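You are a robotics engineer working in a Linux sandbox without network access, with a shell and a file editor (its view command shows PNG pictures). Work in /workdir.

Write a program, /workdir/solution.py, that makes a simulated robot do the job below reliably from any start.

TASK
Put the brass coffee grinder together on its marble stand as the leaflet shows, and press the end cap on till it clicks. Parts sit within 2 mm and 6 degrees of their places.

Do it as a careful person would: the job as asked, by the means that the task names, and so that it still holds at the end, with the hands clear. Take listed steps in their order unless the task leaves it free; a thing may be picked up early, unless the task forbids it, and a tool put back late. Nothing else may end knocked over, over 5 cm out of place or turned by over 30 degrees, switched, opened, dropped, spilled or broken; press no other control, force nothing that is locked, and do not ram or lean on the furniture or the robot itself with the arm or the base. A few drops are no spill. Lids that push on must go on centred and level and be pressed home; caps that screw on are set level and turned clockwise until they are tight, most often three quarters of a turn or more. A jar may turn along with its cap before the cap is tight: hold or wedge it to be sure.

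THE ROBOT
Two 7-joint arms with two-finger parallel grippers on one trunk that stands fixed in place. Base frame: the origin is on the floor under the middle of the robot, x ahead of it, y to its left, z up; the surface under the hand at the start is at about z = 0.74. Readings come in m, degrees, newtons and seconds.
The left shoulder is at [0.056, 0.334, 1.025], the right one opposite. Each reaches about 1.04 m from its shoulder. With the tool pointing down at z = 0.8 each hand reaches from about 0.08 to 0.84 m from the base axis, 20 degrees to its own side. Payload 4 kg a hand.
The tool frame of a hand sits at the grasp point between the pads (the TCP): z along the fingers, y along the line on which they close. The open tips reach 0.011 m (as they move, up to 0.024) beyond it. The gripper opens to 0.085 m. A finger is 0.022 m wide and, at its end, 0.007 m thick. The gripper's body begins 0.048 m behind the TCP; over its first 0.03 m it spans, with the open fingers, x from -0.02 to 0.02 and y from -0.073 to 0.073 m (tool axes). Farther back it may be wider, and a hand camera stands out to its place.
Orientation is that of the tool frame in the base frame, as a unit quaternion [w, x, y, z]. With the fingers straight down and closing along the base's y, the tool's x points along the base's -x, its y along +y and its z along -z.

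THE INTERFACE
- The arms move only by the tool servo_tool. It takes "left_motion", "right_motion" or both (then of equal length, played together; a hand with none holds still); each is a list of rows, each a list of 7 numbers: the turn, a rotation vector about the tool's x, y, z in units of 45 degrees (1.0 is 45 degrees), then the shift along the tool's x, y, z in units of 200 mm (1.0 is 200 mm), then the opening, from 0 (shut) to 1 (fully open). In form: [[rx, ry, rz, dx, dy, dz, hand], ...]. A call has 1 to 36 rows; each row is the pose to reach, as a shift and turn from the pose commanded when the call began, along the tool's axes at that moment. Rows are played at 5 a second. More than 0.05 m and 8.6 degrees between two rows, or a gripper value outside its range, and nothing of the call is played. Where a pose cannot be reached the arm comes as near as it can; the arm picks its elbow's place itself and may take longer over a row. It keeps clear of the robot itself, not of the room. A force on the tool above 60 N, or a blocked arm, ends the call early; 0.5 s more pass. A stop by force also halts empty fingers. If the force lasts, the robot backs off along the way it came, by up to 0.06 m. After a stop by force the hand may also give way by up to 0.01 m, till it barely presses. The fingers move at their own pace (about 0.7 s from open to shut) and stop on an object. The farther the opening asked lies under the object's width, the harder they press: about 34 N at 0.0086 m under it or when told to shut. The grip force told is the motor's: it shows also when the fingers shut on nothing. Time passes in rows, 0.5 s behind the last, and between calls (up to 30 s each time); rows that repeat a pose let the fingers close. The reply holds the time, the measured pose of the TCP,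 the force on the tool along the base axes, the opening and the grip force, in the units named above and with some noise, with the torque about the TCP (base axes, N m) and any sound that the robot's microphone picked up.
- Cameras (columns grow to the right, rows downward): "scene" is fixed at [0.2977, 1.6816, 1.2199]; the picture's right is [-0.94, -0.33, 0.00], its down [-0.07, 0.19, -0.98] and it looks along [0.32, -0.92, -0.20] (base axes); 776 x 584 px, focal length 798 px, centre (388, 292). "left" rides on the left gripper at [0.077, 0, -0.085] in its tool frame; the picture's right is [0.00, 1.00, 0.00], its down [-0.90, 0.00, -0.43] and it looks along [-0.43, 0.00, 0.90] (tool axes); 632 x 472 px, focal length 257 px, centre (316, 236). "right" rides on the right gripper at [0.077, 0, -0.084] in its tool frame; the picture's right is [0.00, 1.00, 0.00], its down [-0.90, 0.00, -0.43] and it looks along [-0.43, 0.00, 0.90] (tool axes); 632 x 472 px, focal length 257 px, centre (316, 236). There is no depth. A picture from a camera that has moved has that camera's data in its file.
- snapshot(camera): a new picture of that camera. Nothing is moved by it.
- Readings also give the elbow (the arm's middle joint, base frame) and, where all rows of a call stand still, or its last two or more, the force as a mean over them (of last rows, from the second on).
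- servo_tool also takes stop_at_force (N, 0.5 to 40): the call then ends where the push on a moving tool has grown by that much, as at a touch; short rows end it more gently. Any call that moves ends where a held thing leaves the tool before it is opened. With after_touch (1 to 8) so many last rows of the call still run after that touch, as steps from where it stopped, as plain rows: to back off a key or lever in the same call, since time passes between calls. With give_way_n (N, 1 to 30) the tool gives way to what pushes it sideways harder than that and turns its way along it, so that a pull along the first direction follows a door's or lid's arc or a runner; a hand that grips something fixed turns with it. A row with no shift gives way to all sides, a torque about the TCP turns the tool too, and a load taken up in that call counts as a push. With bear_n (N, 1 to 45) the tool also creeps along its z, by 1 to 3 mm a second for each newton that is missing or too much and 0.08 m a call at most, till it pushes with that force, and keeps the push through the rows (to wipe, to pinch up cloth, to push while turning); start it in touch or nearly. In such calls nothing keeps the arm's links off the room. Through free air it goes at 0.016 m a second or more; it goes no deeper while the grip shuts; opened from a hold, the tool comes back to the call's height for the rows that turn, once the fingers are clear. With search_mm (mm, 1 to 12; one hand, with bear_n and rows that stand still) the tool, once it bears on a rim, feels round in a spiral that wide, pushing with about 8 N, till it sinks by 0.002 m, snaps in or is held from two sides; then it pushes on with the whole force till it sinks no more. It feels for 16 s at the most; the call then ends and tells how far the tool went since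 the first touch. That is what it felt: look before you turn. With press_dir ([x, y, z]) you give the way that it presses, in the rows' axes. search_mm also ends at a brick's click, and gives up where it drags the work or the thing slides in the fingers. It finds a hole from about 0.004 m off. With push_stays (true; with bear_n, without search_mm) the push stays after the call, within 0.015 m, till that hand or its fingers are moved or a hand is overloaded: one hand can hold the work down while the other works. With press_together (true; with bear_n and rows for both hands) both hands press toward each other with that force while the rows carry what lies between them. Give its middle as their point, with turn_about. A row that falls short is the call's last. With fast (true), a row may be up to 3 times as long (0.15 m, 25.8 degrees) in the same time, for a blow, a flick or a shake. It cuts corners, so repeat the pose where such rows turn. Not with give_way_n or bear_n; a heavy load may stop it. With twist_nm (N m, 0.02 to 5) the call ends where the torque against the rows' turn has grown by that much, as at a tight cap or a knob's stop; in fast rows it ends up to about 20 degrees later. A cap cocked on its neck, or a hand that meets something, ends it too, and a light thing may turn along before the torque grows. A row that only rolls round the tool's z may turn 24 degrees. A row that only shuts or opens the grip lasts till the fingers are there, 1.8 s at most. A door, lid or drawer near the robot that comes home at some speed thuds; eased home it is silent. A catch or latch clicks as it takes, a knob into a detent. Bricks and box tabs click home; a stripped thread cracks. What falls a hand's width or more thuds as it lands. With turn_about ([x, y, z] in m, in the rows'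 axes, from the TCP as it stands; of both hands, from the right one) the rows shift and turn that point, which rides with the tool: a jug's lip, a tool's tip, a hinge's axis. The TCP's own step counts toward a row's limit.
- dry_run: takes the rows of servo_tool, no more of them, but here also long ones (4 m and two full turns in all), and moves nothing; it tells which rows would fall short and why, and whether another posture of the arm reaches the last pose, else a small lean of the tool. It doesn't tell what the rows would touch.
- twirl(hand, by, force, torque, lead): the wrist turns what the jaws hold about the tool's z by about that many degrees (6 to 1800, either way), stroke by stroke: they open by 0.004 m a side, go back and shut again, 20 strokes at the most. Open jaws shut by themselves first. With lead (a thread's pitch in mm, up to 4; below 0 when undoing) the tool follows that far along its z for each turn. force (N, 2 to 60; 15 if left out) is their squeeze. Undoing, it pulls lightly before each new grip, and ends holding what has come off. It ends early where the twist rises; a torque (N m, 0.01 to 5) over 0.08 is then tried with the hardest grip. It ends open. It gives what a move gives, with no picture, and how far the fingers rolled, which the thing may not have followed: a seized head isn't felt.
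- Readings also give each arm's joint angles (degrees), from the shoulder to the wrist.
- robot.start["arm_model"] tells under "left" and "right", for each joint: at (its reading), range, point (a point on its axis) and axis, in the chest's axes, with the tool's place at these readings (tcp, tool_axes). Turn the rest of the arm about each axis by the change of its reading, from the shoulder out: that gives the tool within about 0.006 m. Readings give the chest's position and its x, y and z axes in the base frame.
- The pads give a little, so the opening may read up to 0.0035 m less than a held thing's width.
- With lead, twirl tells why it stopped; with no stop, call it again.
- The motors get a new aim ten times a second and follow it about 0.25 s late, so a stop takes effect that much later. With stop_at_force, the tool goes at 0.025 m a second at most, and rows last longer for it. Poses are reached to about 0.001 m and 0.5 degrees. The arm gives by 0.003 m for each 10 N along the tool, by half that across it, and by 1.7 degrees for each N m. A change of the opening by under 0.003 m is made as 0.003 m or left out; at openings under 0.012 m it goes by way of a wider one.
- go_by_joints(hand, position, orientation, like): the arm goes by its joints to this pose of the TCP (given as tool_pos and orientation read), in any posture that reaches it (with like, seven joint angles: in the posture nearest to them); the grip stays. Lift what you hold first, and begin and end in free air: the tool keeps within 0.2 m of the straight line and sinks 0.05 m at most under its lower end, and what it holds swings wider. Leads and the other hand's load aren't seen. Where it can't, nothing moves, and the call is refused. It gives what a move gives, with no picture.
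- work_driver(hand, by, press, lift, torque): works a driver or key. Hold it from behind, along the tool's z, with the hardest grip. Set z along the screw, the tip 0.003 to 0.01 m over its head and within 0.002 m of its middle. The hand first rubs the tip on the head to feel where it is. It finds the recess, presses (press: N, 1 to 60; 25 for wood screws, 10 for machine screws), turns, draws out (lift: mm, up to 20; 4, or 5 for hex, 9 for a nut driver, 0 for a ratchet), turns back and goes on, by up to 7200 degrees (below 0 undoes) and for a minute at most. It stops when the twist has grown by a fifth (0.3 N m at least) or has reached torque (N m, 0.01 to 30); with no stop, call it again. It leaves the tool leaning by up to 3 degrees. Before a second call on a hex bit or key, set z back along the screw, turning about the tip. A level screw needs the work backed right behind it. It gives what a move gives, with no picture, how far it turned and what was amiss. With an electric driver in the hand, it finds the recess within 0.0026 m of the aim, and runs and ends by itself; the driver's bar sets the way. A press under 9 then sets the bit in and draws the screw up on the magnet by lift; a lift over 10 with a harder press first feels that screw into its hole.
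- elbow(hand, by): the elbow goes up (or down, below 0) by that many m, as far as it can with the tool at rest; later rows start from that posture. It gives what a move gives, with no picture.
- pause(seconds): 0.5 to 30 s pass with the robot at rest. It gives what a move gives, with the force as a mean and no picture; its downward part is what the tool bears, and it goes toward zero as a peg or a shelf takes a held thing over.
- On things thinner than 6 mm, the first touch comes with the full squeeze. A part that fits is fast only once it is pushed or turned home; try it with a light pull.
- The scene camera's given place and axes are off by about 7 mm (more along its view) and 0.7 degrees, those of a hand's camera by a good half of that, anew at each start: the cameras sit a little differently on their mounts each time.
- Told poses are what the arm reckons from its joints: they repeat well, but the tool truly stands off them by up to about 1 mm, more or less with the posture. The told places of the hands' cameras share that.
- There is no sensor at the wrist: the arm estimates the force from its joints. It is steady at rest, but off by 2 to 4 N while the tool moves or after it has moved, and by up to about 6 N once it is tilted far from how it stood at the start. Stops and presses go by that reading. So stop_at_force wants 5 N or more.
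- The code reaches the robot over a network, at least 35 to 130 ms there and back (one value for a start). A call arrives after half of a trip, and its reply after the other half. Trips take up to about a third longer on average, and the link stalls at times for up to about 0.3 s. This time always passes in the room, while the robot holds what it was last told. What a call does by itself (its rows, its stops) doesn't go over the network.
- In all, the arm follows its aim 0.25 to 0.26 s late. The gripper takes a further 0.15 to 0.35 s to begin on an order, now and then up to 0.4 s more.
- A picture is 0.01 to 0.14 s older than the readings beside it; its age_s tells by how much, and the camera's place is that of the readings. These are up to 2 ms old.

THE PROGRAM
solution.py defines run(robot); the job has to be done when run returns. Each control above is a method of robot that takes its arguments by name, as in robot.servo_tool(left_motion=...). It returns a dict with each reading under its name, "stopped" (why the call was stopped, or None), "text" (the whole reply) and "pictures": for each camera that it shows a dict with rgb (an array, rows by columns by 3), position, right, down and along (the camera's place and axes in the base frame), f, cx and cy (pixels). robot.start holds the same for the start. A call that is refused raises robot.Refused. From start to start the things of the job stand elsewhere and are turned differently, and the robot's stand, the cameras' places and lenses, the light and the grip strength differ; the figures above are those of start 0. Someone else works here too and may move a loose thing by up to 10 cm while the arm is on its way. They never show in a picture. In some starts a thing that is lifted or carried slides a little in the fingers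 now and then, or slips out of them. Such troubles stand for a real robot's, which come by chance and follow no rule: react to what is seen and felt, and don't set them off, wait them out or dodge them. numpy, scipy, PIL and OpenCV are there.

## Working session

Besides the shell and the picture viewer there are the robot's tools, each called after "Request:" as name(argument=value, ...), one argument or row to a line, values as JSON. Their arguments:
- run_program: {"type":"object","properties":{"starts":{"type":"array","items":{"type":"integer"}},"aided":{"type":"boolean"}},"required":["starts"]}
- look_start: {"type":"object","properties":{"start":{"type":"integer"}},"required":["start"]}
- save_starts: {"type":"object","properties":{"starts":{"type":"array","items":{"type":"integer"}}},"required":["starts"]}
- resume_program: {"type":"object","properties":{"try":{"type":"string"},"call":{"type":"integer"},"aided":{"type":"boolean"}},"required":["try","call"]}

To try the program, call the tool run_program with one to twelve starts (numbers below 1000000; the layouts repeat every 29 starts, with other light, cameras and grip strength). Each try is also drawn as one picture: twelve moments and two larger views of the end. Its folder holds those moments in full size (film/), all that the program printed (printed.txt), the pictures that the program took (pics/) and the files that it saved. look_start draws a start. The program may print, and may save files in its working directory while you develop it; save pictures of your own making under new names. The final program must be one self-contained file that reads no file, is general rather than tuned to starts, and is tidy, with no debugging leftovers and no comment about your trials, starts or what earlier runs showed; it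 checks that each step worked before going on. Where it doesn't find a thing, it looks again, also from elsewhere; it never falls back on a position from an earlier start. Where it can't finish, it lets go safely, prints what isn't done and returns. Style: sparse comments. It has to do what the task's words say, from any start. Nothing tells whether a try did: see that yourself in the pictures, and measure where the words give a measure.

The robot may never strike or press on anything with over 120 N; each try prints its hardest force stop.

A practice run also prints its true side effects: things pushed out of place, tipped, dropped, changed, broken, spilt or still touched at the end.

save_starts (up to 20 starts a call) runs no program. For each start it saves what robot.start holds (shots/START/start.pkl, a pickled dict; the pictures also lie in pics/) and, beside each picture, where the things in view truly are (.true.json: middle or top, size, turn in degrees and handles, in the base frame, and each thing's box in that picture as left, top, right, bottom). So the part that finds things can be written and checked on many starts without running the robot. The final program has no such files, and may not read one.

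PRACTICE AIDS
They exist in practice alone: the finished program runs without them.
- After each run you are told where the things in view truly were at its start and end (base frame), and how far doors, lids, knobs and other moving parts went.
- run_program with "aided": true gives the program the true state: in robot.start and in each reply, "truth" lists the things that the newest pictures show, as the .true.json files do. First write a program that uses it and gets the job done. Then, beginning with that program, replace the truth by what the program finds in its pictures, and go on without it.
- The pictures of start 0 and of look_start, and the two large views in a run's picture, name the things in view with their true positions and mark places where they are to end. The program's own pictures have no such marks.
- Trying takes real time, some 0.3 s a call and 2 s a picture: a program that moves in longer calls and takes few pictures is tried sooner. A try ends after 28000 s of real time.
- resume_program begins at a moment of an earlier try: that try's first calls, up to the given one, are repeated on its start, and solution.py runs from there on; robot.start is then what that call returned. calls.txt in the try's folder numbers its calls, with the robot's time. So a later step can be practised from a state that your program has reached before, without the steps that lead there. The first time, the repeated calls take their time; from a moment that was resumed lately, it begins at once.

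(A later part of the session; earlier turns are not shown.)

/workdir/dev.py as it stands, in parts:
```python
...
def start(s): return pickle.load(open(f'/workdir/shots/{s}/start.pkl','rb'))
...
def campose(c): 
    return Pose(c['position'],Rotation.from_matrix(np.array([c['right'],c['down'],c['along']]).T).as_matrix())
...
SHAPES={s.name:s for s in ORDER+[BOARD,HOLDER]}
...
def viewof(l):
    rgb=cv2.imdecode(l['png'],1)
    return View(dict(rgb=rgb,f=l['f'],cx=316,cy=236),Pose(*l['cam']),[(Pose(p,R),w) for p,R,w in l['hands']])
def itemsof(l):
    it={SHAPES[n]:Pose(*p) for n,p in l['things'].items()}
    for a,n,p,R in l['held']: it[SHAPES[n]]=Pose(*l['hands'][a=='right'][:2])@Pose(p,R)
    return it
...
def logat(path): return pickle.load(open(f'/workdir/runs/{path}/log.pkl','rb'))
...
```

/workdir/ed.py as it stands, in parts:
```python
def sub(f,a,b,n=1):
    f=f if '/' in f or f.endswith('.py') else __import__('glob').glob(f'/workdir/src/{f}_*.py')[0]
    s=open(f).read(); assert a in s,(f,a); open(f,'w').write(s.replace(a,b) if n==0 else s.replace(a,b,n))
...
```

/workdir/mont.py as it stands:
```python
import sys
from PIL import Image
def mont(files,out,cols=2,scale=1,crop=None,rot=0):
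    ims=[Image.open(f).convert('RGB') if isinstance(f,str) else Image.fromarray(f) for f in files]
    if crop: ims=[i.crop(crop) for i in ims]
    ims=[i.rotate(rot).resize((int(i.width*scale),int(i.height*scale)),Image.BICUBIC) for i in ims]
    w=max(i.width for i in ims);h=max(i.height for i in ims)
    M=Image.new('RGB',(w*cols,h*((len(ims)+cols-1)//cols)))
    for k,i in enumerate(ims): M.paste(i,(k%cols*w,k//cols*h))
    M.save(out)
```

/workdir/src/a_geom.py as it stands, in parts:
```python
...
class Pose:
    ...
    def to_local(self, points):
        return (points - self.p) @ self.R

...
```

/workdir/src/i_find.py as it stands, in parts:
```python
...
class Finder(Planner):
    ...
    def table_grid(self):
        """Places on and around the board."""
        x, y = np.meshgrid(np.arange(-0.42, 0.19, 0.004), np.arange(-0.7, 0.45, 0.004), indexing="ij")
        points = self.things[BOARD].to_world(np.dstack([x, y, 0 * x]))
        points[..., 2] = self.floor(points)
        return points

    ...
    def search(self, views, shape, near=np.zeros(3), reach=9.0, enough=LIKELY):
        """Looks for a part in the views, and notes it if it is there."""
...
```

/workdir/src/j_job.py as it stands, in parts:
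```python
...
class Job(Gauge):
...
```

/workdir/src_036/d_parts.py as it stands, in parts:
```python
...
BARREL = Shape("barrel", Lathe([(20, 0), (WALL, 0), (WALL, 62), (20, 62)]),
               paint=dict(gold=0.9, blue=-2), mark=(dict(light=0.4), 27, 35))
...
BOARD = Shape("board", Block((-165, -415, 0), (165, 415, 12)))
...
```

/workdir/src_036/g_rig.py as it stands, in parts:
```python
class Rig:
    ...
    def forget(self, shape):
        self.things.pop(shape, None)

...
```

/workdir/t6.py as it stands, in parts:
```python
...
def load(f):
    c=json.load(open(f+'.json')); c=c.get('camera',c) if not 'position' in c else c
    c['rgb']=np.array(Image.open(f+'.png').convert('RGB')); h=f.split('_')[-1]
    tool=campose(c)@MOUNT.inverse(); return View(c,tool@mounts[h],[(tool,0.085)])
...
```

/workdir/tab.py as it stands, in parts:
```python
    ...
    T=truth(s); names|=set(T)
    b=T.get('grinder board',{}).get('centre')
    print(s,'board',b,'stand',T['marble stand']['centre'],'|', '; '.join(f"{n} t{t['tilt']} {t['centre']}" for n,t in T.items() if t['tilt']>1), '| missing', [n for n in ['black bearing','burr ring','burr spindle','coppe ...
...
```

```bash
cd /workdir && cat src/g_rig.py
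```

```text
class Rig:
    """Both arms, and what is known of the things they move among."""

    def __init__(self, robot):
        self.robot = robot
        self.arms = [Arm(robot.start, name) for name in ("left", "right")]
        self.things, self.last_seen, self.placed, self.dropped, self.tried = {}, {}, [], set(), []
        self.clutter, self.parking, self.clicked = np.zeros((0, 3)), False, False

    def note(self, *a):
        pass

    def remember(self, shape, pose):
        """Notes where a thing is; what is assembled goes along with the stand."""
        for part in self.placed if shape is STAND else []:
            self.things[part] = self.things[part] + (pose.p - self.last_seen[STAND])
        self.things[shape], self.last_seen[shape] = pose, pose.p

    def forget(self, shape):
        self.things.pop(shape, None)

    def lose(self, shape, near):
        self.forget(shape)
        self.dropped.add(shape)
        self.last_seen[shape] = near

    def other(self, arm):
        return self.arms[arm is self.arms[0]]

    def call(self, control, **arguments):
        try:
            reply = getattr(self.robot, control)(**arguments)
        except self.robot.Refused as refusal:
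            raise Trouble(f"{control} was refused: {refusal}")
        for arm in self.arms:
            arm.read(reply)
        self.clicked |= any(sound in str(reply.get("heard")) for sound in ("click", "snap"))
        return reply

    def check_hold(self, arm):
        if arm.held and arm.width < arm.held.width - 0.005:
            part, arm.held = arm.held.part, None
            self.lose(part, (arm.tool @ arm.in_hand).p)
            raise Trouble(f"the {part.name} slipped out of the fingers")

    def finish(self, arm, reply):
        """Ends a move through free air, which nothing should have stopped."""
        if reply["stopped"]:
            self.call("pause", seconds=1.0)
        self.check_hold(arm)
        if reply["stopped"]:
            raise Trouble(f"the {arm.name} arm was stopped: {reply['stopped']}")

    def servo(self, arm, rows, **options):
        motion, other = {arm.name + "_motion": rows}, self.other(arm)
        if np.any(np.array(rows)[:, :6]) and not self.apart(arm, arm.q, other.q, 0.3) and not self.parking:
            if "other arm" in self.robot.dry_run(**motion)["text"]:
                self.park(other)
        reply = self.call("servo_tool", **motion, **options)
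        if any("out of reach" in key for key in reply):
            self.check_hold(arm)
            raise Trouble(f"the {arm.name} arm fell short")
        return reply

    def move(self, arm, *path, step=0.03):
        path = list(path)
        while len(arm.rows(path, step, 1)) > 36:
            self.move(arm, path.pop(0) if len(path) > 1 else arm.tool.blend(path[0], 0.5), step=step)
        self.finish(arm, self.servo(arm, arm.rows(path, step, 1)))

    def feel(self, arm, goal, force=6, step=0.003):
        """Goes straight to the goal or to a touch; returns the way that was left."""
        step = max(step, np.linalg.norm(goal.p - arm.tool.p) / 33)
        reply = self.servo(arm, arm.rows([goal], step, 1), stop_at_force=force)
        if reply["stopped"]:
            self.call("pause", seconds=0.6)
        self.check_hold(arm)
        return np.linalg.norm(goal.p - arm.tool.p)

    def grip(self, arm, opening):
        arm.opening = min(opening, FULL_OPEN)
        self.servo(arm, [[0.0] * 6 + [arm.opening / FULL_OPEN]] * 3)

    def look(self, arm):
        picture = self.robot.snapshot(camera=arm.name)["pictures"][arm.name]
        return View(picture, arm.tool @ arm.mount, [(a.tool, a.width) for a in self.arms])

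    def ground(self, points):
        """The height of the table or the board under the points."""
        if BOARD not in self.things:
            return np.full(np.shape(points)[:-1], TABLE + BOARD.height)
        inside = np.abs(self.things[BOARD].to_local(points)[..., :2]) < BOARD.boxes[1][0, :2]
        return TABLE + BOARD.height * inside.all(-1)

    def table_room(self, points):
        """How far the points are from the table's front edge, its left edge and the round corner between them."""
        local = self.things[BOARD].to_local(points)[..., :2]
        return 0.28 - np.linalg.norm(np.maximum((local - [-0.135, 0.165]) * [-1, 1], 0), axis=-1)

    def floor(self, points):
        """The height of the ground, or of the stand's top."""
        if STAND not in self.things:
            return self.ground(points)
        stand = self.things[STAND]
        out = np.linalg.norm(points[..., :2] - stand.p[:2], axis=-1)
        return np.where((out > 0.025) & (out < STAND.radius), stand.p[2] + STAND.height, self.ground(points))

    def over_stand(self, point):
        return STAND in self.things and np.linalg.norm(flat(point - self.things[STAND].p)) < 0.025

    def obstacles(self, *but):
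        hulls = [pose.to_world(shape.hull) for shape, pose in self.things.items() if shape not in but]
        return np.vstack(hulls + [self.clutter])

    def occluders(self, *but):
        return [(shape, pose) for shape, pose in self.things.items() if shape not in but + (BOARD,)]

    def gap(self, tool, width, points, load=None, far=0.03):
        """How near a hand, or its load, comes to the points or to the surface below."""
        centres, halves = hand_boxes(width)
        halves[4:] += 3 * MM
        bodies = [(tool, centres, halves)] + ([(tool @ load[1], *load[0].boxes)] if load else [])
        least = far
        for pose, centres, halves in bodies:
            corners = pose.to_world(centres[:, None] + halves[:, None] * CORNERS)
            least = min(least, box_gap(pose.to_local(points), centres, halves, far),
                        (corners[..., 2] - self.floor(corners)).min() + 3 * MM)
        return least

    def hand_points(self, tool, width):
        return tool.to_world(np.vstack([box_edges(*box, 0.01) for box in zip(*hand_boxes(width))]))

    def apart(self, arm, q, other_q, margin=0.18):
        """Whether the forearms and wrists keep clear of each other."""
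        mine, theirs = arm.links(q).reshape(-1, 1, 3), self.other(arm).links(other_q).reshape(-1, 3)
        return np.linalg.norm(mine - theirs, axis=2).min() > margin

    def make_room(self, arm, *tools):
        """Takes the other hand away if it is near any of these poses."""
        other = self.other(arm)
        points = self.hand_points(other.tool, other.width)
        width = arm.width if arm.held else arm.opening
        if not self.parking and any(box_gap(tool.to_local(points), *hand_boxes(width)) < 0.015 for tool in tools):
            self.park(other)

    def route(self, arm, goal, posture, mind_other=True):
        """A clear way to the goal: straight out, across by the joints through some postures, straight in."""
        other, points = self.other(arm), self.obstacles()
        if mind_other:
            points = np.vstack([points, self.hand_points(other.tool, other.width)])
        load = (arm.held.part, arm.in_hand) if arm.held else None
        width = arm.width if arm.held else max(arm.width, arm.opening)

        def gap(tool):
            return self.gap(tool, width, points, load)

        def exits(tool, q):
            """Poses that a straight line reaches: its length, the pose, its posture and its gap."""
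            inward, margin = unit(flat(arm.chain.shoulder - tool.p)), min(0.012, gap(tool) - 3 * MM)
            out = [(0, tool, q, gap(tool))]
            for k, way in enumerate((EZ, EZ + 0.6 * inward, EZ + 1.5 * inward - tool.axis, -tool.axis)):
                last = q
                for length in np.arange(1, 9) * 0.035:
                    end = tool + length * unit(way)
                    postures = arm.chain.follow(last, [end])
                    if not postures or min(gap(end), gap(end - 0.017 * unit(way))) < margin:
                        break
                    last = postures[0]
                    out.append((length + 0.02 * k, end, last, gap(end)))
            return sorted(out, key=lambda option: option[0])

        def clear(a, b):
            sweep = np.linspace(a[2], b[2], int(np.abs(b[2] - a[2]) @ [4, 3, 3, 3, 2, 2, 1] / 8) + 3)
            p, R, _, _ = arm.chain.forward(sweep)
            margins = np.min([end[3] - 4 * MM + 0.2 * np.linalg.norm(p - end[1].p, axis=1) for end in (a, b)], 0)
            return ((not mind_other or self.apart(arm, sweep, other.q, 0.14)) and p[:, 0].min() > 0.25
                    and all(gap(Pose(p[k], R[k])) > min(0.025, margins[k]) for k in np.argsort(p[:, 2])))

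        starts, ends = exits(arm.tool, arm.q), exits(goal, posture)
        pairs = sorted(itertools.product(starts, ends), key=lambda pair: pair[0][0] + pair[1][0])
        for a, b in pairs[:40] + pairs[40:400:6]:
            if clear(a, b):
                return a[1], [b[2]]
        for elbow in (75, 95):
            q = np.r_[(arm.q[0] + posture[0]) / 2, 15, -25, elbow, (arm.q[4:] + posture[4:]) / 2]
            via = 0, Pose(*[value[0] for value in arm.chain.forward(q[None])[:2]]), q, 0.03
            a, b = (next((end for end in side if clear(end, via)), None) for side in (starts, ends))
            if a and b:
                return a[1], [q, b[2]]
        return None

    def travel(self, arm, goal, posture=None):
        """Takes a hand through free air to the goal, clearing the other one away if need be."""
        if posture is None:
            (posture,), (cost,) = arm.solve([goal])
            if np.isinf(cost):
                raise Trouble(f"the {arm.name} arm cannot reach there")
        self.make_room(arm, goal)
        free = self.parking or self.apart(arm, posture, self.other(arm).q, 0.17)
        route = self.route(arm, goal, posture) if free else None
        if route is None and not self.parking:
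            self.park(self.other(arm))
            route = self.route(arm, goal, posture)
        if route is None:
            raise Trouble(f"the {arm.name} arm has no clear way")
        start, postures = route
        if np.linalg.norm(start.p - arm.tool.p) > 2 * MM or (not arm.held and abs(arm.width - arm.opening) > 0.004):
            self.move(arm, start, step=0.04)
        for q in postures:
            self.swing_to(arm, q)
        if np.linalg.norm(goal.p - arm.tool.p) > 2 * MM or angle(goal.axis, arm.tool.axis) > 1:
            self.move(arm, goal, step=0.04)

    def swing_to(self, arm, posture):
        """Goes by the joints, in stages where the tool would stray far from a straight line."""
        sweep = np.linspace(arm.q, posture, 2 * int(np.abs(posture - arm.q).max() / 30) + 3)
        p, R, _, _ = arm.chain.forward(sweep)
        if np.abs(posture - arm.q).max() < 5:
            return self.move(arm, Pose(p[-1], R[-1]))
        astray = np.linalg.norm(p - np.linspace(p[0], p[-1], len(p)), axis=1).max()
        if astray > 0.15 or p[:, 2].min() < min(p[0, 2], p[-1, 2]) - 0.035:
            self.swing_to(arm, sweep[len(sweep) // 2])
            return self.swing_to(arm, posture)
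        x, y, z, w = Rotation.from_matrix(R[-1]).as_quat().tolist()
        try:
            reply = self.call("go_by_joints", hand=arm.name, position=p[-1].tolist(), orientation=[w, x, y, z],
                              like=posture.tolist())
        except Trouble:
            self.move(arm, *[Pose(*pose) for pose in zip(p[1:], R[1:])])
        else:
            self.finish(arm, reply)

    def park(self, arm):
        self.parking = True
        try:
            self.travel(arm, Pose([0.42, 0.42 * arm.side, 1.06], leaning(-80 * arm.side, 0)))
        finally:
            self.parking = False

    def vantages(self, arm, target, distances, slants):
        """Tool poses whose camera sees the target, at (elevation, lean) slants, with postures and costs."""
        tools, costs = [], []
        for k, distance in enumerate(distances):
            for (n, (elevation, lean)), heading in itertools.product(enumerate(slants), HEADINGS):
                R = leaning(heading, lean)
                eye = target - distance * (spin(EZ, heading) @ spin(EY, elevation) @ EX)
                tools.append(Pose(eye - R @ arm.mount.p, R))
                costs.append(0.4 * k + 0.2 * n)
        postures, strain = arm.solve(tools)
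        return tools, postures, strain + costs

    def view_from(self, arm, target, distances, slants, across=None, busy=()):
        """Brings a camera to see the target, if asked across a direction and clear of the other hand's work."""
        tools, postures, costs = self.vantages(arm, target, distances, slants)
        if across is not None:
            costs = costs + [3 * (unit(flat(target - t.to_world(arm.mount.p))) @ across) ** 2 for t in tools]
        points = np.vstack([self.obstacles()] + [self.hand_points(tool, width) for tool, width, _ in busy])
        for k in np.argsort(costs)[:np.isfinite(costs).sum()]:
            if (self.gap(tools[k], FULL_OPEN, points) > 0.02
                    and (not busy or self.apart(arm, postures[k], [q for *_, q in busy]))
                    and self.route(arm, tools[k], postures[k], mind_other=False)):
                arm.opening = FULL_OPEN
                self.travel(arm, tools[k], postures[k])
                return True
        return False
```

```bash
cd /workdir && cat src/h_plan.py; cat src/d_parts.py
```

```text
# Planning

LEANS = (0, 15, 30, 45, 60, 75, 90, 105, 120, 135, 150, 165, 180, -15, -30, -45, -60, -75, -90, -120, -150)
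RESTING_TILTS = (0, 15, 30, 45, 90, 180)
BACK_OFF, SHOVE = 0.065, 0.055
ALOFT = Pose([0.52, 0, 1.1])


def pad_places(grip, lean):
    """Places (ahead of the axis, up it) for the tips' middle, with the worth and the depth of each grip."""
    low, high = grip.band
    ups = np.arange(low - 0.008, high + 0.0081, max(0.5 * MM, (high - low) / 16))
    places = np.array(list(itertools.product(np.arange(-14, 14.1, 1) * MM, ups)))
    R = leaning(0, lean)[[0, 2]]
    touch = np.stack([0 * places[:, :1] + np.zeros(16), np.linspace(low, high, 16) + 0 * places[:, :1]], -1)
    across, along = np.moveaxis((touch - places[:, None]) @ R[:, [0, 2]], -1, 0)
    margin = np.minimum(0.011 - np.abs(across), np.minimum(-along, 0.035 + along))
    worth = np.minimum(1, np.clip(margin / 0.004, 0, 1).mean(1) * (high - low) / min(high - low, 0.018))
    worth += 0.2 * ramp(margin.max(1), 0, 0.009) - 0.5 * np.abs(places[:, 1] - low) - np.abs(across.mean(1))
    order = np.argsort(-worth)[:(margin.max(1) > 1.2 * MM).sum()]
    return places[order], worth[order], places[order, 1] - 0.011 * abs(np.sin(np.radians(lean)))


class Planner(Rig):
    """Chooses grasps, and the poses in which a held part is put down."""

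    def grasps(self, grip, pose, to_seat):
        """Tool poses in the part's frame that keep the hand off the surface, with costs and keys to their kind."""
        centres, halves = hand_boxes(grip.width)
        halves[4:] += 3 * MM
        corners = (centres[:, None] + halves[:, None] * CORNERS).reshape(-1, 3) - fingertip(grip.width) * EZ
        stack_top = self.seat(grip).p[2] + grip.band[0] + 3 * MM if to_seat and self.over_stand(pose.p) else 0
        out = []
        for lean in LEANS:
            places, worth, lowest = pad_places(grip, lean)
            if to_seat:
                places, worth, lowest = (values[lowest >= grip.lowest] for values in (places, worth, lowest))
            for heading in HEADINGS:
                R = leaning(heading, lean)
                if (pose.R @ R)[2, 2] > -0.2:
                    continue
                tips = grip.at + places[:, :1] * toward(heading) + places[:, 1:] * EZ
                hand = corners @ (pose.R @ R).T
                hand = pose.to_world(tips)[:, None] + hand[hand[:, 2] < hand[:, 2].min() + 0.013]
                over_arm = grip.part is CRANK and abs(R[0, 1]) > 0.3
                room = (hand[..., 2] - np.maximum(stack_top, self.floor(hand))).min(1)
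                free = np.flatnonzero((room > -0.2 * MM) & (lowest > (4.5 * MM if over_arm else -1)))
                if len(free):
                    k = free[0]
                    cost = 3 * (1.2 - worth[k]) + (abs(lean - grip.lean) / 45 + (lean < 0) if to_seat else 0)
                    key = lean, tuple(places[k].round(4)), heading % grip.period if grip.period else 0
                    out.append((cost, Pose(tips[k] - fingertip(grip.width) * R[:, 2], R), key))
        return out

    def surroundings(self, part, pose):
        """Points on the other things, without those of the surface that the part rests on."""
        points = self.obstacles(part)
        return points[points[:, 2] > pose.to_world(part.hull)[:, 2].min() + 2.5 * MM]

    def can_take(self, grip, pose, grasp, points):
        tool, own = pose @ grasp, grasp.to_local(grip.part.hull)
        centres, halves = hand_boxes(grip.width)
        if box_gap(own, centres[4:], halves[4:]) < 3 * MM or box_gap(own, centres[:4], halves[:4]) < -0.6 * MM:
            return False
        if self.gap(tool, grip.width, points) < 2.5 * MM:
            return False
        points = np.vstack([points, pose.to_world(grip.part.hull)])
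        return all(self.gap(tool.back(back), grip.wide, points) > 2.5 * MM + back / 8
                   for back in np.linspace(0, BACK_OFF, 4))

    def choose_grasp(self, grip, pose, destination):
        """The best hand, grasp and posture for which destination(arm, grip, part in hand) finds a way."""
        grasps = self.grasps(grip, pose, destination == self.seating)
        if not grasps:
            return None
        tools, options = [pose @ grasp for _, grasp, _ in grasps], []
        for arm in self.arms:
            postures, strain = arm.solve(tools)
            for earlier in [R for hand, R in self.tried if hand is arm]:
                strain += [np.trace(earlier.T @ tool.R) > 2.7 for tool in tools]
            options += [(strain[k] + grasps[k][0], k, arm, postures[k]) for k in np.flatnonzero(np.isfinite(strain))]
        points, takeable, ways, best, least = self.surroundings(grip.part, pose), {}, {}, None, np.inf
        for cost, k, arm, posture in sorted(options, key=lambda option: option[0]):
            if cost + 0.2 > least:
                break
            _, grasp, key = grasps[k]
            if k not in takeable:
                takeable[k] = self.can_take(grip, pose, grasp, points)
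            if not takeable[k]:
                continue
            if (arm, key) not in ways:
                ways[arm, key] = destination(arm, grip, grasp.inverse())
            way = ways[arm, key]
            if way and cost + way[0] < least:
                near = tools[k].back(BACK_OFF)
                postures = arm.chain.follow(posture, [near, tools[k] + 0.04 * EZ])
                if postures:
                    best, least = (arm, grip, grasp, near, postures[0]), cost + way[0]
        return best

    def plan_grasp(self, step, pose):
        """A grasp that will do for the seat; else one to hand the part over with, or to lay it elsewhere."""
        plan = self.choose_grasp(step, pose, self.seating)
        if plan is None:
            passing = functools.partial(self.passing, step, self.takeovers(step))
            plan = self.choose_grasp(SPARE_GRIPS.get(step.part, step), pose, passing)
        if plan is None:
            plan = self.choose_grasp(step, pose, functools.partial(self.resting, self.free_spots(step, pose.p)[:24:8]))
        return plan

    def easiest(self, paths, width, points, extra=0.0, margin=0.005):
        """Of several paths of the tool, the one that is easiest to follow: the arm, the path and its first posture."""
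        options = []
        for arm in self.arms if paths else []:
            postures, costs = arm.solve([path[0] for path in paths])
            options += [option for option in zip(costs + extra, [arm] * len(paths), paths, postures)
                        if np.isfinite(option[0])]
        for _, arm, path, posture in sorted(options, key=lambda option: option[0]):
            sweep = [a.blend(b, t) for a, b in zip(path, path[1:]) for t in (0, 0.33, 0.67, 1)]
            if all(self.gap(tool, width, points) > margin for tool in sweep) and arm.chain.follow(posture, path):
                return arm, path, posture
        raise Trouble("neither hand can get there")

    def shoving(self, part, pose):
        """A way for shut fingers to push a part to where it has more room."""
        hull, middle = pose.to_world(part.hull), pose.to_world(part.middle)
        points, paths, costs = self.surroundings(part, pose), [], []
        tree, tip = cKDTree(points), np.r_[middle[:2], hull[:, 2].min() + 2 * MM]
        for heading in HEADINGS:
            way = toward(heading)
            end = middle + SHOVE * way
            room = [tree.query(hull[::3] + length * way)[0].min() for length in np.linspace(0, SHOVE, 6)]
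            if min(room) < min(room[0] - 1.5 * MM, 4 * MM) or self.table_room(end) < 0.06:
                continue
            for across, lean in itertools.product(range(0, 360, 45), (0, 25, 50)):
                R = leaning(heading + across, lean)
                tool = Pose(tip + 0.011 * abs(R[2, 0]) * EZ - fingertip(0) * R[:, 2], R)
                back = next((back for back in np.arange(0.012, 0.1, 0.003)
                             if box_gap((tool - back * way).to_local(hull[::3]), *hand_boxes(0)) > 4 * MM), 0.1)
                first, last = tool - back * way, tool + (SHOVE + 4 * MM - back) * way
                paths.append([first.back(BACK_OFF), first, last, last.back(BACK_OFF)])
                costs.append(2 * (across % 90 > 0) - 100 * min(room[-1], 0.04) + 10 * abs(end[0] - 0.58))
        return self.easiest(paths, 0, points, np.array(costs), 1.5 * MM)

    def seat(self, step):
        return self.things[STAND] + step.seat * EZ

    def clear_height(self, step):
        """How far over its seat a part's foot is clear of all that stands on the stand."""
        top = TIP[1] * MM if SPINDLE in self.placed else step.guides[0][1]
        return top + 0.012 - step.seat

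    def lowering(self, arm, grip, in_hand, parts, rise, points, extra=0.0):
        """Of the part's poses, the easiest that the hand can come down to and leave: cost, pose, postures."""
        tools = [part @ in_hand.inverse() for part in parts]
        postures, costs = arm.solve([tool + rise * EZ for tool in tools])
        costs = costs + extra + arm.solve(tools)[1] / 2
        for k in np.argsort(costs)[:np.isfinite(costs).sum()]:
            tool, loose = tools[k], grip.width + 0.014
            left = np.vstack([points, parts[k].to_world(grip.part.hull)])
            if (all(self.gap(tool + h * EZ, grip.width, points) > -0.4 * MM for h in np.linspace(0, rise, 7))
                    and self.gap(tool, loose, points) > 2 * MM
                    and all(self.gap(tool.back(b), loose, left) > 2 * MM for b in (0.02, 0.04, BACK_OFF))):
                path = arm.chain.follow(postures[k], [tool + rise / 2 * EZ, tool, tool.back(BACK_OFF)])
                if path:
                    return costs[k], parts[k], [postures[k]] + path
        return None

    def seating(self, arm, step, in_hand):
        """A way to bring the held part down on its seat. The crank is to point to the right."""
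        seat = self.seat(step) + step.drop * EZ
        if step.period:
            yaws = -90 + np.arange(0, 360, step.period)
        else:
            yaws = HEADINGS - bearing(np.cross(EZ, in_hand.R[1]))
        parts = [Pose(seat.p, spin(EZ, yaw)) for yaw in yaws]
        return self.lowering(arm, step, in_hand, parts, self.clear_height(step) + 0.012, self.obstacles(step.part))

    def takeovers(self, step):
        """The grasps of a part in the air that would do for its seat, with cost and hand, the best first."""
        ways, out = {}, []
        for (cost, grasp, key), arm in itertools.product(self.grasps(step, ALOFT, True), self.arms):
            if (arm, key) not in ways:
                ways[arm, key] = self.seating(arm, step, grasp.inverse())
            if ways[arm, key]:
                out.append((cost + ways[arm, key][0], arm, grasp))
        return sorted(out, key=lambda option: option[0])

    def passing(self, step, takeovers, giver, grip, in_hand):
        """A way to hand the part over: cost, the taker's grasp, the part's pose and both postures."""
        held, taker = in_hand.inverse(), self.other(giver)
        points = np.vstack([self.hand_points(ALOFT @ held, width) for width in (grip.width, grip.wide)])
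        options = ((cost, grasp) for cost, arm, grasp in takeovers if arm is taker
                   and angle(grasp.axis, held.axis) > 105 and self.can_take(step, ALOFT, grasp, points))
        for cost, grasp in itertools.islice(options, 6):
            level = swing(grasp.axis - held.axis, giver.side * EY)
            parts = [Pose(ALOFT.p - R @ step.part.middle, R) for R in spin(EY, HEADINGS) @ level]
            (giving, strain), (taking, more) = giver.solve([part @ held for part in parts]), taker.solve(
                [part @ grasp.back(2 * BACK_OFF) for part in parts])
            for k in np.argsort(strain + more)[:np.isfinite(strain + more).sum()]:
                if (taker.chain.follow(taking[k], [parts[k] @ grasp])
                        and giver.chain.follow(giving[k], [parts[k] @ held.back(2 * BACK_OFF)])):
                    return (cost + strain[k] + more[k]) / 4, grasp, parts[k], giving[k], taking[k]
        return None

    def free_spots(self, grip, near):
        """Level places with room for the hand, the nearest first."""
        spots = np.array([[x, y, 0] for x in np.arange(0.44, 0.76, 0.02) for y in np.arange(-0.44, 0.45, 0.02)])
        spots[:, 2] = self.ground(spots)
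        reach = grip.part.reach + 0.015
        level = np.all([self.floor(spots + reach * toward(h)) == spots[:, 2] for h in range(0, 360, 45)], 0)
        points = self.obstacles(grip.part, BOARD)[::5, :2]
        room = np.array([np.linalg.norm(points - spot[:2], axis=1).min() for spot in spots])
        cost = np.linalg.norm(flat(spots - near), axis=1) + 6 * np.maximum(0, 0.11 - room) + abs(spots[:, 0] - 0.58)
        usable = level & (room > reach + 0.01) & (self.table_room(spots) > reach + 0.04)
        return spots[usable][np.argsort(cost[usable])]

    def resting(self, spots, arm, grip, in_hand):
        """A way to put the held part down on a free spot, as nearly upright as the hand allows."""
        closing, points = unit(flat(in_hand.R[1])), self.obstacles(grip.part)
        for k, tilt in enumerate((94,) if grip.part is SPINDLE else RESTING_TILTS):
            for spot in spots:
                parts = []
                for R in spin(closing, [tilt, -tilt] if tilt % 180 else [tilt]):
                    rise = (0.5 * MM - (grip.part.hull @ R[2]).min()) * EZ
                    if (R @ in_hand.R.T)[2, 2] < -0.15:
                        parts += [Pose(spot + rise - flat(S @ grip.part.middle), S) for S in spin(EZ, HEADINGS) @ R]
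                way = parts and self.lowering(arm, grip, in_hand, parts, 0.04, points, 1.8 * k)
                if way:
                    return way
        return None
# The grinder and the hand

WALL = 22.65


def bearing_solids(bore):
    rim = Lathe([(16, 0), (18.2, 0), (19.2, 1), (19.2, 6), (WALL, 6), (WALL, 12), (19.2, 12), (19.2, 15.2),
                 (18.4, 16), (16, 16)])
    return rim, Lathe([(bore, 0), (7.5, 0), (7.5, 16), (bore + 1.4, 16), (bore, 14.6)])


STAND = Shape("marble stand", Lathe(
    [(0, 0), (62, 0), (62, 27), (59.5, 30), (25.3, 30), (23.4, 28), (23.4, 12), (0, 12)]), paint=dict(white=1))
CUP = Shape("cup", Lathe(
    [(0, 0), (21, 0), (WALL, 2.5), (WALL, 50), (20, 50), (20, 3), (0, 3)], painted=[(WALL, 23.5), (WALL, 44.5)]),
    paint=dict(gold=0.8, blue=1.2), mark=(dict(blue=0.4), 35, 15))
BLACK = Shape("black bearing", *bearing_solids(3.6), paint=dict(dark=1.4))
SPINDLE = Shape("spindle", Lathe([(0, 0), (1.8, 0), (3, 1.2), (3, 14), (13, 14), (6, 34), (4, 35), (0, 35)]), Lathe(
    [(0, 35), (4, 35), (4, 126), (2.5, 126), (2.5, 147.2), (1.8, 148), (0, 148)]),
    Block((-2.8, -2.8, 126), (2.8, 2.8, 138.5)), paint=dict(grey=1.5, dark=0.4))
RING = Shape("burr ring", Lathe(
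    [(20, 0), (WALL, 0), (WALL, 18), (18.8, 18), (18.8, 24), (14.5, 24), (10.5, 18), (14.5, 3.5), (20, 3.5)]),
    paint=dict(grey=0.9, dark=0.8))
BARREL = Shape("barrel", Lathe([(20, 0), (WALL, 0), (WALL, 62), (20, 62)]),
               paint=dict(gold=0.9, blue=-2), mark=(dict(light=0.4), 27, 35))
COPPER = Shape("copper bearing", *bearing_solids(4.6), paint=dict(copper=1.2))
LID = Shape("lid", Lathe(
    [(20, 0), (WALL, 0), (WALL, 4.5), (20.4, 10.6), (14.9, 15.5), (8, 19.2), (8, 21), (4.5, 21), (4.5, 15),
     (20, 6)]), paint=dict(gold=1, blue=-2))
COLLAR = Shape("red collar", Lathe([(5.7, 0), (9.2, 0), (9.2, 8), (5.7, 8), (4.5, 6.8), (4.5, 1.2)]),
               paint=dict(red=1.2))
CRANK = Shape("crank", Lathe([(3.1, 0), (8.9, 0), (8.9, 12), (3.1, 12)]), Block((7, -5, 0.5), (72, 5, 3)),
              Lathe([(0, 3), (5, 3), (8, 9.6), (8, 24.2), (4.5, 29), (0, 29)], at=(65, 0, 0)),
              paint=dict(gold=0.9), tip=dict(dark=0.8))
CAP = Shape("end cap", Lathe([(2.6, 0), (7.6, 0), (7.6, 13), (3.8, 18), (0, 18), (0, 10), (2.6, 10)]),
            paint=dict(dark=1.5))
BOARD = Shape("board", Block((-165, -415, 0), (165, 415, 12)))
HOLDER = Shape("holder", Lathe([(3.5, 0), (16, 0), (16, 15), (3.5, 15)]))
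HOLDER_ON_BOARD = Pose([-0.015, -0.16, BOARD.height])
TABLE = 0.74
FULL_OPEN = 0.085


class Grip:
    """A place to hold a part by, in mm: its width over a band of heights, on an axis at x.

    period: after how many degrees the part looks the same; 0 for a round one.
    """

    def __init__(self, part, width, band, x=0, period=0):
        self.part, self.period = part, period
        self.width, self.band, self.at = width * MM, np.array(band) * MM, x * MM * EX
        self.wide = min(FULL_OPEN, self.width + 0.026)


class Step(Grip):
    """How a part is held on its way and where it goes. Seats and entries count from the stand's foot.

    lowest: how far down the part the pads may reach; guides: what it slides on or into, each with the
    height at which its foot enters; drop: how far over its seat it is let go; lean: the best for the hand.
    """

    def __init__(self, part, width, band, lowest, seat, guides, drop=0.5, period=0, lean=30):
        super().__init__(part, width, band, period=period)
        self.lowest, self.seat, self.drop, self.lean = lowest * MM, seat * MM, drop * MM, lean
        self.guides = [(guide, entry * MM) for guide, entry in guides]


TIP, SQUARE = (SPINDLE, 206), 194 * MM
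STEPS = [
    Step(CUP, 46, (24, 50), 20, 12, [(STAND, 30)]),
    Step(BLACK, 46, (6, 12), 4.5, 56, [(CUP, 62)], drop=2),
    Step(SPINDLE, 8, (70, 110), 60, 58, [(BLACK, 72)], period=90, lean=45),
    Step(RING, 46, (0, 18), 1.5, 68, [(BLACK, 72)]),
    Step(BARREL, 46, (20, 58), 10, 86, [(RING, 92)], lean=45),
    Step(COPPER, 46, (6, 12), 4.5, 142, [TIP, (BARREL, 148)], drop=2),
    Step(LID, 46, (0, 4.5), -0.1, 154, [TIP, (COPPER, 158)], lean=0),
    Step(COLLAR, 18.6, (0, 8), 1, 175, [TIP]),
    Step(CRANK, 18, (0, 12), 1, 184, [TIP], period=360),
    Step(CAP, 15.6, (0, 13), 5.5, 197, [TIP], drop=0, lean=0)]
CRANK_STEP, BODY = STEPS[-2], (CUP, BLACK, RING, BARREL, COPPER, LID)
SPARE_GRIPS = {SPINDLE: Grip(SPINDLE, 8, (38, 58)), CRANK: Grip(CRANK, 16, (10, 24), x=65, period=360)}

# Straight edges of one open finger and the palm, in the tool frame
FINGER_EDGES = np.array([
    [[-11, 42.5, 7.5], [-11, 42.5, -25.5]], [[6.6, 42.5, 11], [-4.6, 42.5, 11]],
    [[9.47, 42.83, 9.25], [9.72, 49.45, 9.03]], [[11, 48.75, 5.8], [11, 48.88, -25.2]],
    [[11, 43.7, 6.3], [11, 43.7, -25.3]], [[11, 44.7, -26.45], [11, 48.9, -26.5]],
    [[16.66, 28.71, -49.53], [17.2, 19.45, -60.34]], [[17.05, 37.7, -57.06], [16.96, 30.33, -65.72]],
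    [[10.11, 8.02, -48.29], [10.19, 14.97, -48.32]], [[10.3, 0.6, -50.29], [10.13, 5.81, -48.84]],
    [[11.84, 73.19, -42.65], [11.91, 71.8, -53.08]]]) * MM
MOUNT = Pose([0.0768, 0, -0.0845], spin(EY, -25.46) @ spin(EZ, 90))


def fingertip(width):
    """How far the pads reach beyond the TCP at this opening."""
    return np.sqrt(0.0572 ** 2 - (width / 2 - 0.005) ** 2) - 0.0322


def hand_boxes(width):
    """The hand as boxes in the tool frame (centres, half sizes); the first two are the pads."""
    y, z = width / 2 / MM, fingertip(width) / MM
    finger = [(-11, 11, y, y + 7, z - 37.5, z), (-8, 8, y + 7, y + 13, z - 38, z - 4),
              (-19.5, 19.5, y + 1, y + 16, z - 52, z - 37), (-14, 14, y + 10, y + 32, z - 60, z - 38),
              (-19.5, 19.5, 0.5 * y + 3, 0.7 * y + 42, -92, z - 52)]
    boxes = [b for x0, x1, y0, y1, z0, z1 in finger for b in ((x0, x1, y0, y1, z0, z1), (x0, x1, -y1, -y0, z0, z1))]
    boxes += [(-11, 11, -30, 30, -70, -48), (-19.5, 19.5, -40, 40, -100, -66), (-38, 38, -38, 38, -200, -100),
              (-45, 45, -45, 45, -330, -200), (-53, -30, -18, 18, -119, -83), (30, 76, -46, 46, -166, -140),
              (30, 70, -5, 5, -124, -100), (66, 97, -12, 12, -113, -82)]
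    boxes = np.array(boxes).reshape(-1, 3, 2) * MM
    return boxes.mean(2), (boxes[..., 1] - boxes[..., 0]) / 2
```

```bash
cd /workdir && export OMP_NUM_THREADS=1 && ls runs/037_start4008 runs/037_start4008/film | head -40; cat dev.py | head -60; ls shots | head -5; ls shots/0 shots/0/pics 2>/dev/null
```

```text
runs/037_start4008:
calls.txt
film
film.png
log.pkl
notes.txt
pics
printed.txt
solution.py

runs/037_start4008/film:
00_0s.png
01_38s.png
02_87s.png
03_115s.png
04_147s.png
05_185s.png
06_258s.png
07_321s.png
08_403s.png
09_499s.png
10_692s.png
11_770s.png
import pickle,glob,json,time,sys
for f in sorted(glob.glob('/workdir/src/[a-z]_*.py')): exec(compile(open(f).read(),f,'exec'))
from mont import mont
np.set_printoptions(precision=2,suppress=True,linewidth=170)
def start(s): return pickle.load(open(f'/workdir/shots/{s}/start.pkl','rb'))
def quatR(q): return Rotation.from_quat([q[1],q[2],q[3],q[0]]).as_matrix()
def campose(c): 
    return Pose(c['position'],Rotation.from_matrix(np.array([c['right'],c['down'],c['along']]).T).as_matrix())
ORDER=[STAND]+[s.part for s in STEPS]
NAMES=dict(zip(['marble stand','grinder cup','black bearing','burr spindle','burr ring','grinder barrel','copper bearing','domed lid','red collar','grinder crank','end cap'],ORDER))
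def overlay(view,items,scale=4,pad=12,others=(),gamma=0.7,size=None,box=None):
    P=[visible_outline(view,s,p,[o for o in others if o[0] is not s],2.0) for s,p in items]
    uv=np.vstack([view.project(p[0]) for p in P]); w=np.hstack([p[2] for p in P])
    if len(uv)==0: return np.zeros((10,10,3),np.uint8)
    lo=np.maximum(0,uv.min(0)-pad).astype(int); hi=np.minimum(view.rgb.shape[1::-1],uv.max(0)+pad).astype(int)
    if box is not None: lo,hi=np.array(box[:2]),np.array(box[2:])
    if size: scale=size/max(hi-lo)
    im=cv2.resize((255*(view.rgb[lo[1]:hi[1],lo[0]:hi[0]]/255)**gamma).astype(np.uint8),None,fx=scale,fy=scale,interpolation=cv2.INTER_CUBIC)
    for u,ww in zip(uv,w): cv2.circle(im,tuple(np.round(((u-lo+0.5)*scale-0.5)*16).astype(int)),12,(0,255,0) if ww>0.6 else (255,0,255),-1,cv2.LINE_8,4)
    return im
def label(im,t):
    im=np.ascontiguousarray(im); cv2.putText(im,t,(2,12),0,0.42,(0,0,0),3); cv2.putText(im,t,(2,12),0,0.42,(255,255,255),1); return im
SHAPES={s.name:s for s in ORDER+[BOARD,HOLDER]}
def logof(run): 
    f=glob.glob(f'/workdir/runs/{run:03d}_*/log.pkl')[0]; return pickle.load(open(f,'rb'))
def viewof(l):
    rgb=cv2.imdecode(l['png'],1)
    return View(dict(rgb=rgb,f=l['f'],cx=316,cy=236),Pose(*l['cam']),[(Pose(p,R),w) for p,R,w in l['hands']])
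def itemsof(l):
    it={SHAPES[n]:Pose(*p) for n,p in l['things'].items()}
    for a,n,p,R in l['held']: it[SHAPES[n]]=Pose(*l['hands'][a=='right'][:2])@Pose(p,R)
    return it
def listing(log):
    for l in log: print(l['n'],l['arm'],l['tag'],[(h[1],(h[2]*1000).round(1),np.degrees(h[3][:,2]).round(1)) for h in l['held']])
def logat(path): return pickle.load(open(f'/workdir/runs/{path}/log.pkl','rb'))
def crop(v,point,r,size=450,gamma=0.7):
    u,w=v.project(np.array(point)); k=size/(2*r*257/v.camera.to_local(np.array(point))[2])
    im=cv2.warpAffine(v.rgb,np.array([[k,0,size/2-k*u],[0,k,size/2-k*w]]),(size,size),flags=cv2.INTER_CUBIC)
    return (255*(im/255)**gamma).astype(np.uint8)
0
1
10
109
11
shots/0:
pics
start.pkl

shots/0/pics:
000_left.json
000_left.png
000_left.true.json
000_right.json
000_right.png
000_right.true.json
000_scene.json
000_scene.png
000_scene.true.json
```

```bash
cd /workdir && export OMP_NUM_THREADS=1 && cat > t58.py <<'E'
from dev import *
import os
ims=[]
for s in (0,4,6,12):
    d=start(s); c=d['pictures']['scene']; P=campose(c)
    tj=json.load(open(f'shots/{s}/pics/000_scene.true.json')); th=tj if isinstance(tj,list) else tj['things']
    b=[t for t in th if t['name']=='grinder board']
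    x,y=np.meshgrid(np.arange(1.5,0.1,-0.004),np.arange(0.7,-1.5,-0.004),indexing='ij')
    L=P.to_local(np.dstack([x,y,0*x+0.74])); uv=L[...,:2]/L[...,2:]*c['f']+[c['cx'],c['cy']]
    im=cv2.remap(c['rgb'],uv[...,0].astype('f4'),uv[...,1].astype('f4'),cv2.INTER_LINEAR)
    im=np.ascontiguousarray(im)
    for yy in np.arange(0.6,-1.5,-0.2): u=int((0.7-yy)/0.004); cv2.line(im,(u,0),(u,10),(255,0,0)); cv2.putText(im,'%.1f'%yy,(u-12,22),0,0.35,(255,0,0))
    for xx in np.arange(1.4,0.1,-0.2): v=int((1.5-xx)/0.004); cv2.line(im,(0,v),(10,v),(255,0,0)); cv2.putText(im,'%.1f'%xx,(12,v),0,0.35,(255,0,0))
    print(s,b and b[0]['centre']); ims.append(im)
cv2.imwrite('pics/tab58.png',np.vstack([np.hstack(ims[:2]),np.hstack(ims[2:])])[...,::-1])
E
python t58.py
```

```text
0 []
4 [0.685, -0.025, 0.753]
6 [0.685, 0.025, 0.753]
12 []
```

View /workdir/pics/tab58.png

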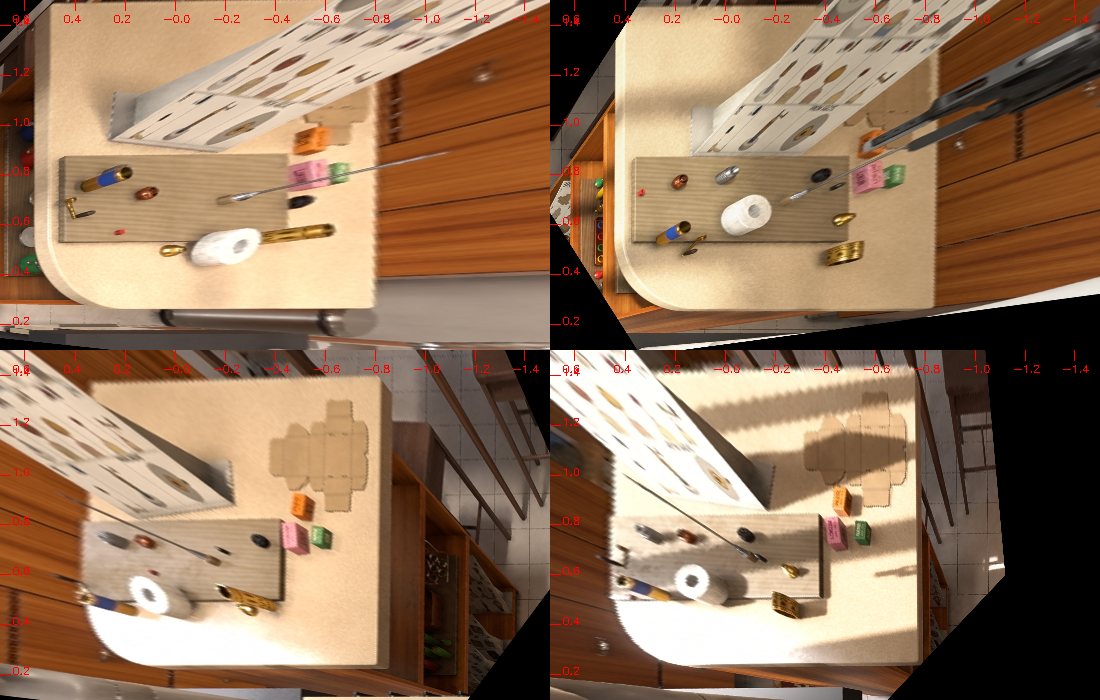

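```bash
cd /workdir && export OMP_NUM_THREADS=1 && cat ed.py && python - <<'E'
from ed import *
sub('g','''        """How far the points are from the table's front edge, its left edge and the round corner between them."""
        local = self.things[BOARD].to_local(points)[..., :2]
        return 0.28 - np.linalg.norm(np.maximum((local - [-0.135, 0.165]) * [-1, 1], 0), axis=-1)
''','''        """How far the points are from the table's front and side edges; its front left corner is round."""
        local = self.things[BOARD].to_local(points)[..., :2]
        corner = np.linalg.norm(np.maximum((local - [-0.135, 0.165]) * [-1, 1], 0), axis=-1)
        return np.minimum(0.28 - corner, local[..., 1] + 0.825)
''')
sub('i','np.arange(-0.42, 0.19, 0.004), np.arange(-0.7, 0.45, 0.004)','np.arange(-0.42, 0.19, 0.004), np.arange(-0.83, 0.45, 0.004)')
E
cat > t59.py <<'E'
from dev import *
log=logat('037_start4008')
L=[l for l in log if 245<l['n']<=292]
for l in L: print(l['n'],l['arm'],l['tag'],(l['cam'][0]).round(2), l['cam'][1][:,2].round(2), 'grinder barrel' in l['truth'] and l['truth']['grinder barrel']['centre'])
j=Job.__new__(Job); j.things=itemsof(L[-1]); j.last_seen={BARREL:np.zeros(3)}; j.dropped={BARREL}; j.placed=[SHAPES[n] for n in L[-1]['placed']]; j.clutter=np.zeros((1,3))
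j.note=lambda *a: print(*a)
for lo,hi in ((250,265),(250,279),(270,292)):
    j.forget(BARREL)
    j.search([viewof(l) for l in L if lo<l['n']<=hi][-12:],BARREL,np.array([0.5,-0.3,0.8]),9.0,0.7)
    print(BARREL in j.things)
E
python t59.py
```

```text
def sub(f,a,b,n=1):
    f=f if '/' in f or f.endswith('.py') else __import__('glob').glob(f'/workdir/src/{f}_*.py')[0]
    s=open(f).read(); assert a in s,(f,a); open(f,'w').write(s.replace(a,b) if n==0 else s.replace(a,b,n))
def between(f,a,b,new):
    f=f if '/' in f or f.endswith('.py') else __import__('glob').glob(f'/workdir/src/{f}_*.py')[0]
    s=open(f).read(); i=s.index(a); j=s.index(b,i) if b else len(s); open(f,'w').write(s[:i]+new+s[j:])
248 right ['locate', 'seek', 'overview'] [ 0.52 -0.43  1.08] [ 0.08  0.42 -0.91] [0.383, -0.761, 0.763]
250 right ['locate', 'seek', 'overview'] [ 0.53 -0.31  1.08] [ 0.08  0.42 -0.91] [0.383, -0.761, 0.763]
252 left ['locate', 'seek', 'overview'] [0.59 0.58 1.07] [ 0.07 -0.42 -0.91] [0.383, -0.761, 0.763]
254 left ['locate', 'seek', 'overview'] [0.59 0.4  1.07] [ 0.07 -0.42 -0.91] [0.383, -0.761, 0.763]
256 left ['locate', 'seek', 'overview'] [0.59 0.22 1.07] [ 0.07 -0.42 -0.91] [0.383, -0.761, 0.763]
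258 right ['locate', 'seek', 'overview'] [ 0.59 -0.62  1.08] [ 0.08  0.42 -0.91] [0.383, -0.761, 0.763]
260 right ['locate', 'seek', 'overview'] [ 0.59 -0.45  1.08] [ 0.08  0.42 -0.91] [0.383, -0.761, 0.763]
262 right ['locate', 'seek', 'overview'] [ 0.59 -0.28  1.08] [ 0.08  0.42 -0.91] [0.383, -0.761, 0.763]
265 right ['locate', 'seek', 'overview'] [ 0.59 -0.11  1.08] [ 0.07  0.42 -0.91] [0.383, -0.761, 0.763]
267 left ['locate', 'seek', 'overview'] [0.45 0.62 1.07] [ 0.07 -0.42 -0.9 ] [0.383, -0.761, 0.763]
269 left ['locate', 'seek', 'overview'] [0.45 0.44 1.07] [ 0.07 -0.42 -0.9 ] [0.383, -0.761, 0.763]
271 left ['locate', 'seek', 'overview'] [0.45 0.26 1.07] [ 0.07 -0.42 -0.91] [0.383, -0.761, 0.763]
273 right ['locate', 'seek', 'overview'] [ 0.45 -0.66  1.08] [ 0.07  0.42 -0.91] [0.383, -0.761, 0.763]
275 right ['locate', 'seek', 'overview'] [ 0.45 -0.49  1.08] [ 0.08  0.42 -0.91] [0.383, -0.761, 0.763]
277 right ['locate', 'seek', 'overview'] [ 0.45 -0.32  1.08] [ 0.07  0.42 -0.91] [0.383, -0.761, 0.763]
279 right ['locate', 'seek', 'overview'] [ 0.45 -0.15  1.08] [ 0.07  0.42 -0.91] [0.383, -0.761, 0.763]
281 left ['locate', 'seek', 'overview'] [0.67 0.66 1.07] [ 0.08 -0.42 -0.9 ] [0.383, -0.761, 0.763]
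283 left ['locate', 'seek', 'overview'] [0.67 0.48 1.07] [ 0.07 -0.42 -0.9 ] [0.383, -0.761, 0.763]
285 left ['locate', 'seek', 'overview'] [0.67 0.3  1.07] [ 0.07 -0.42 -0.91] [0.383, -0.761, 0.763]
287 right ['locate', 'seek', 'overview'] [ 0.67 -0.53  1.08] [ 0.08  0.42 -0.9 ] [0.383, -0.761, 0.763]
289 right ['locate', 'seek', 'overview'] [ 0.67 -0.36  1.08] [ 0.07  0.42 -0.91] [0.383, -0.761, 0.763]
291 right ['locate', 'seek', 'overview'] [ 0.67 -0.19  1.08] [ 0.07  0.42 -0.91] [0.383, -0.761, 0.763]
search barrel [(0.56, array([ 0.88, -0.48,  0.76])), (0.25, array([0.55, 0.41, 0.78]))]
False
search barrel [(0.51, array([ 0.88, -0.48,  0.76])), (0.39, array([0.54, 0.41, 0.78])), (0.26, array([0.57, 0.04, 0.8 ]))]
False
search barrel [(0.53, array([ 0.88, -0.48,  0.76])), (0.29, array([0.57, 0.41, 0.78])), (0.23, array([0.57, 0.06, 0.8 ])), (0.1, array([0.5 , 0.06, 0.8 ]))]
False
```

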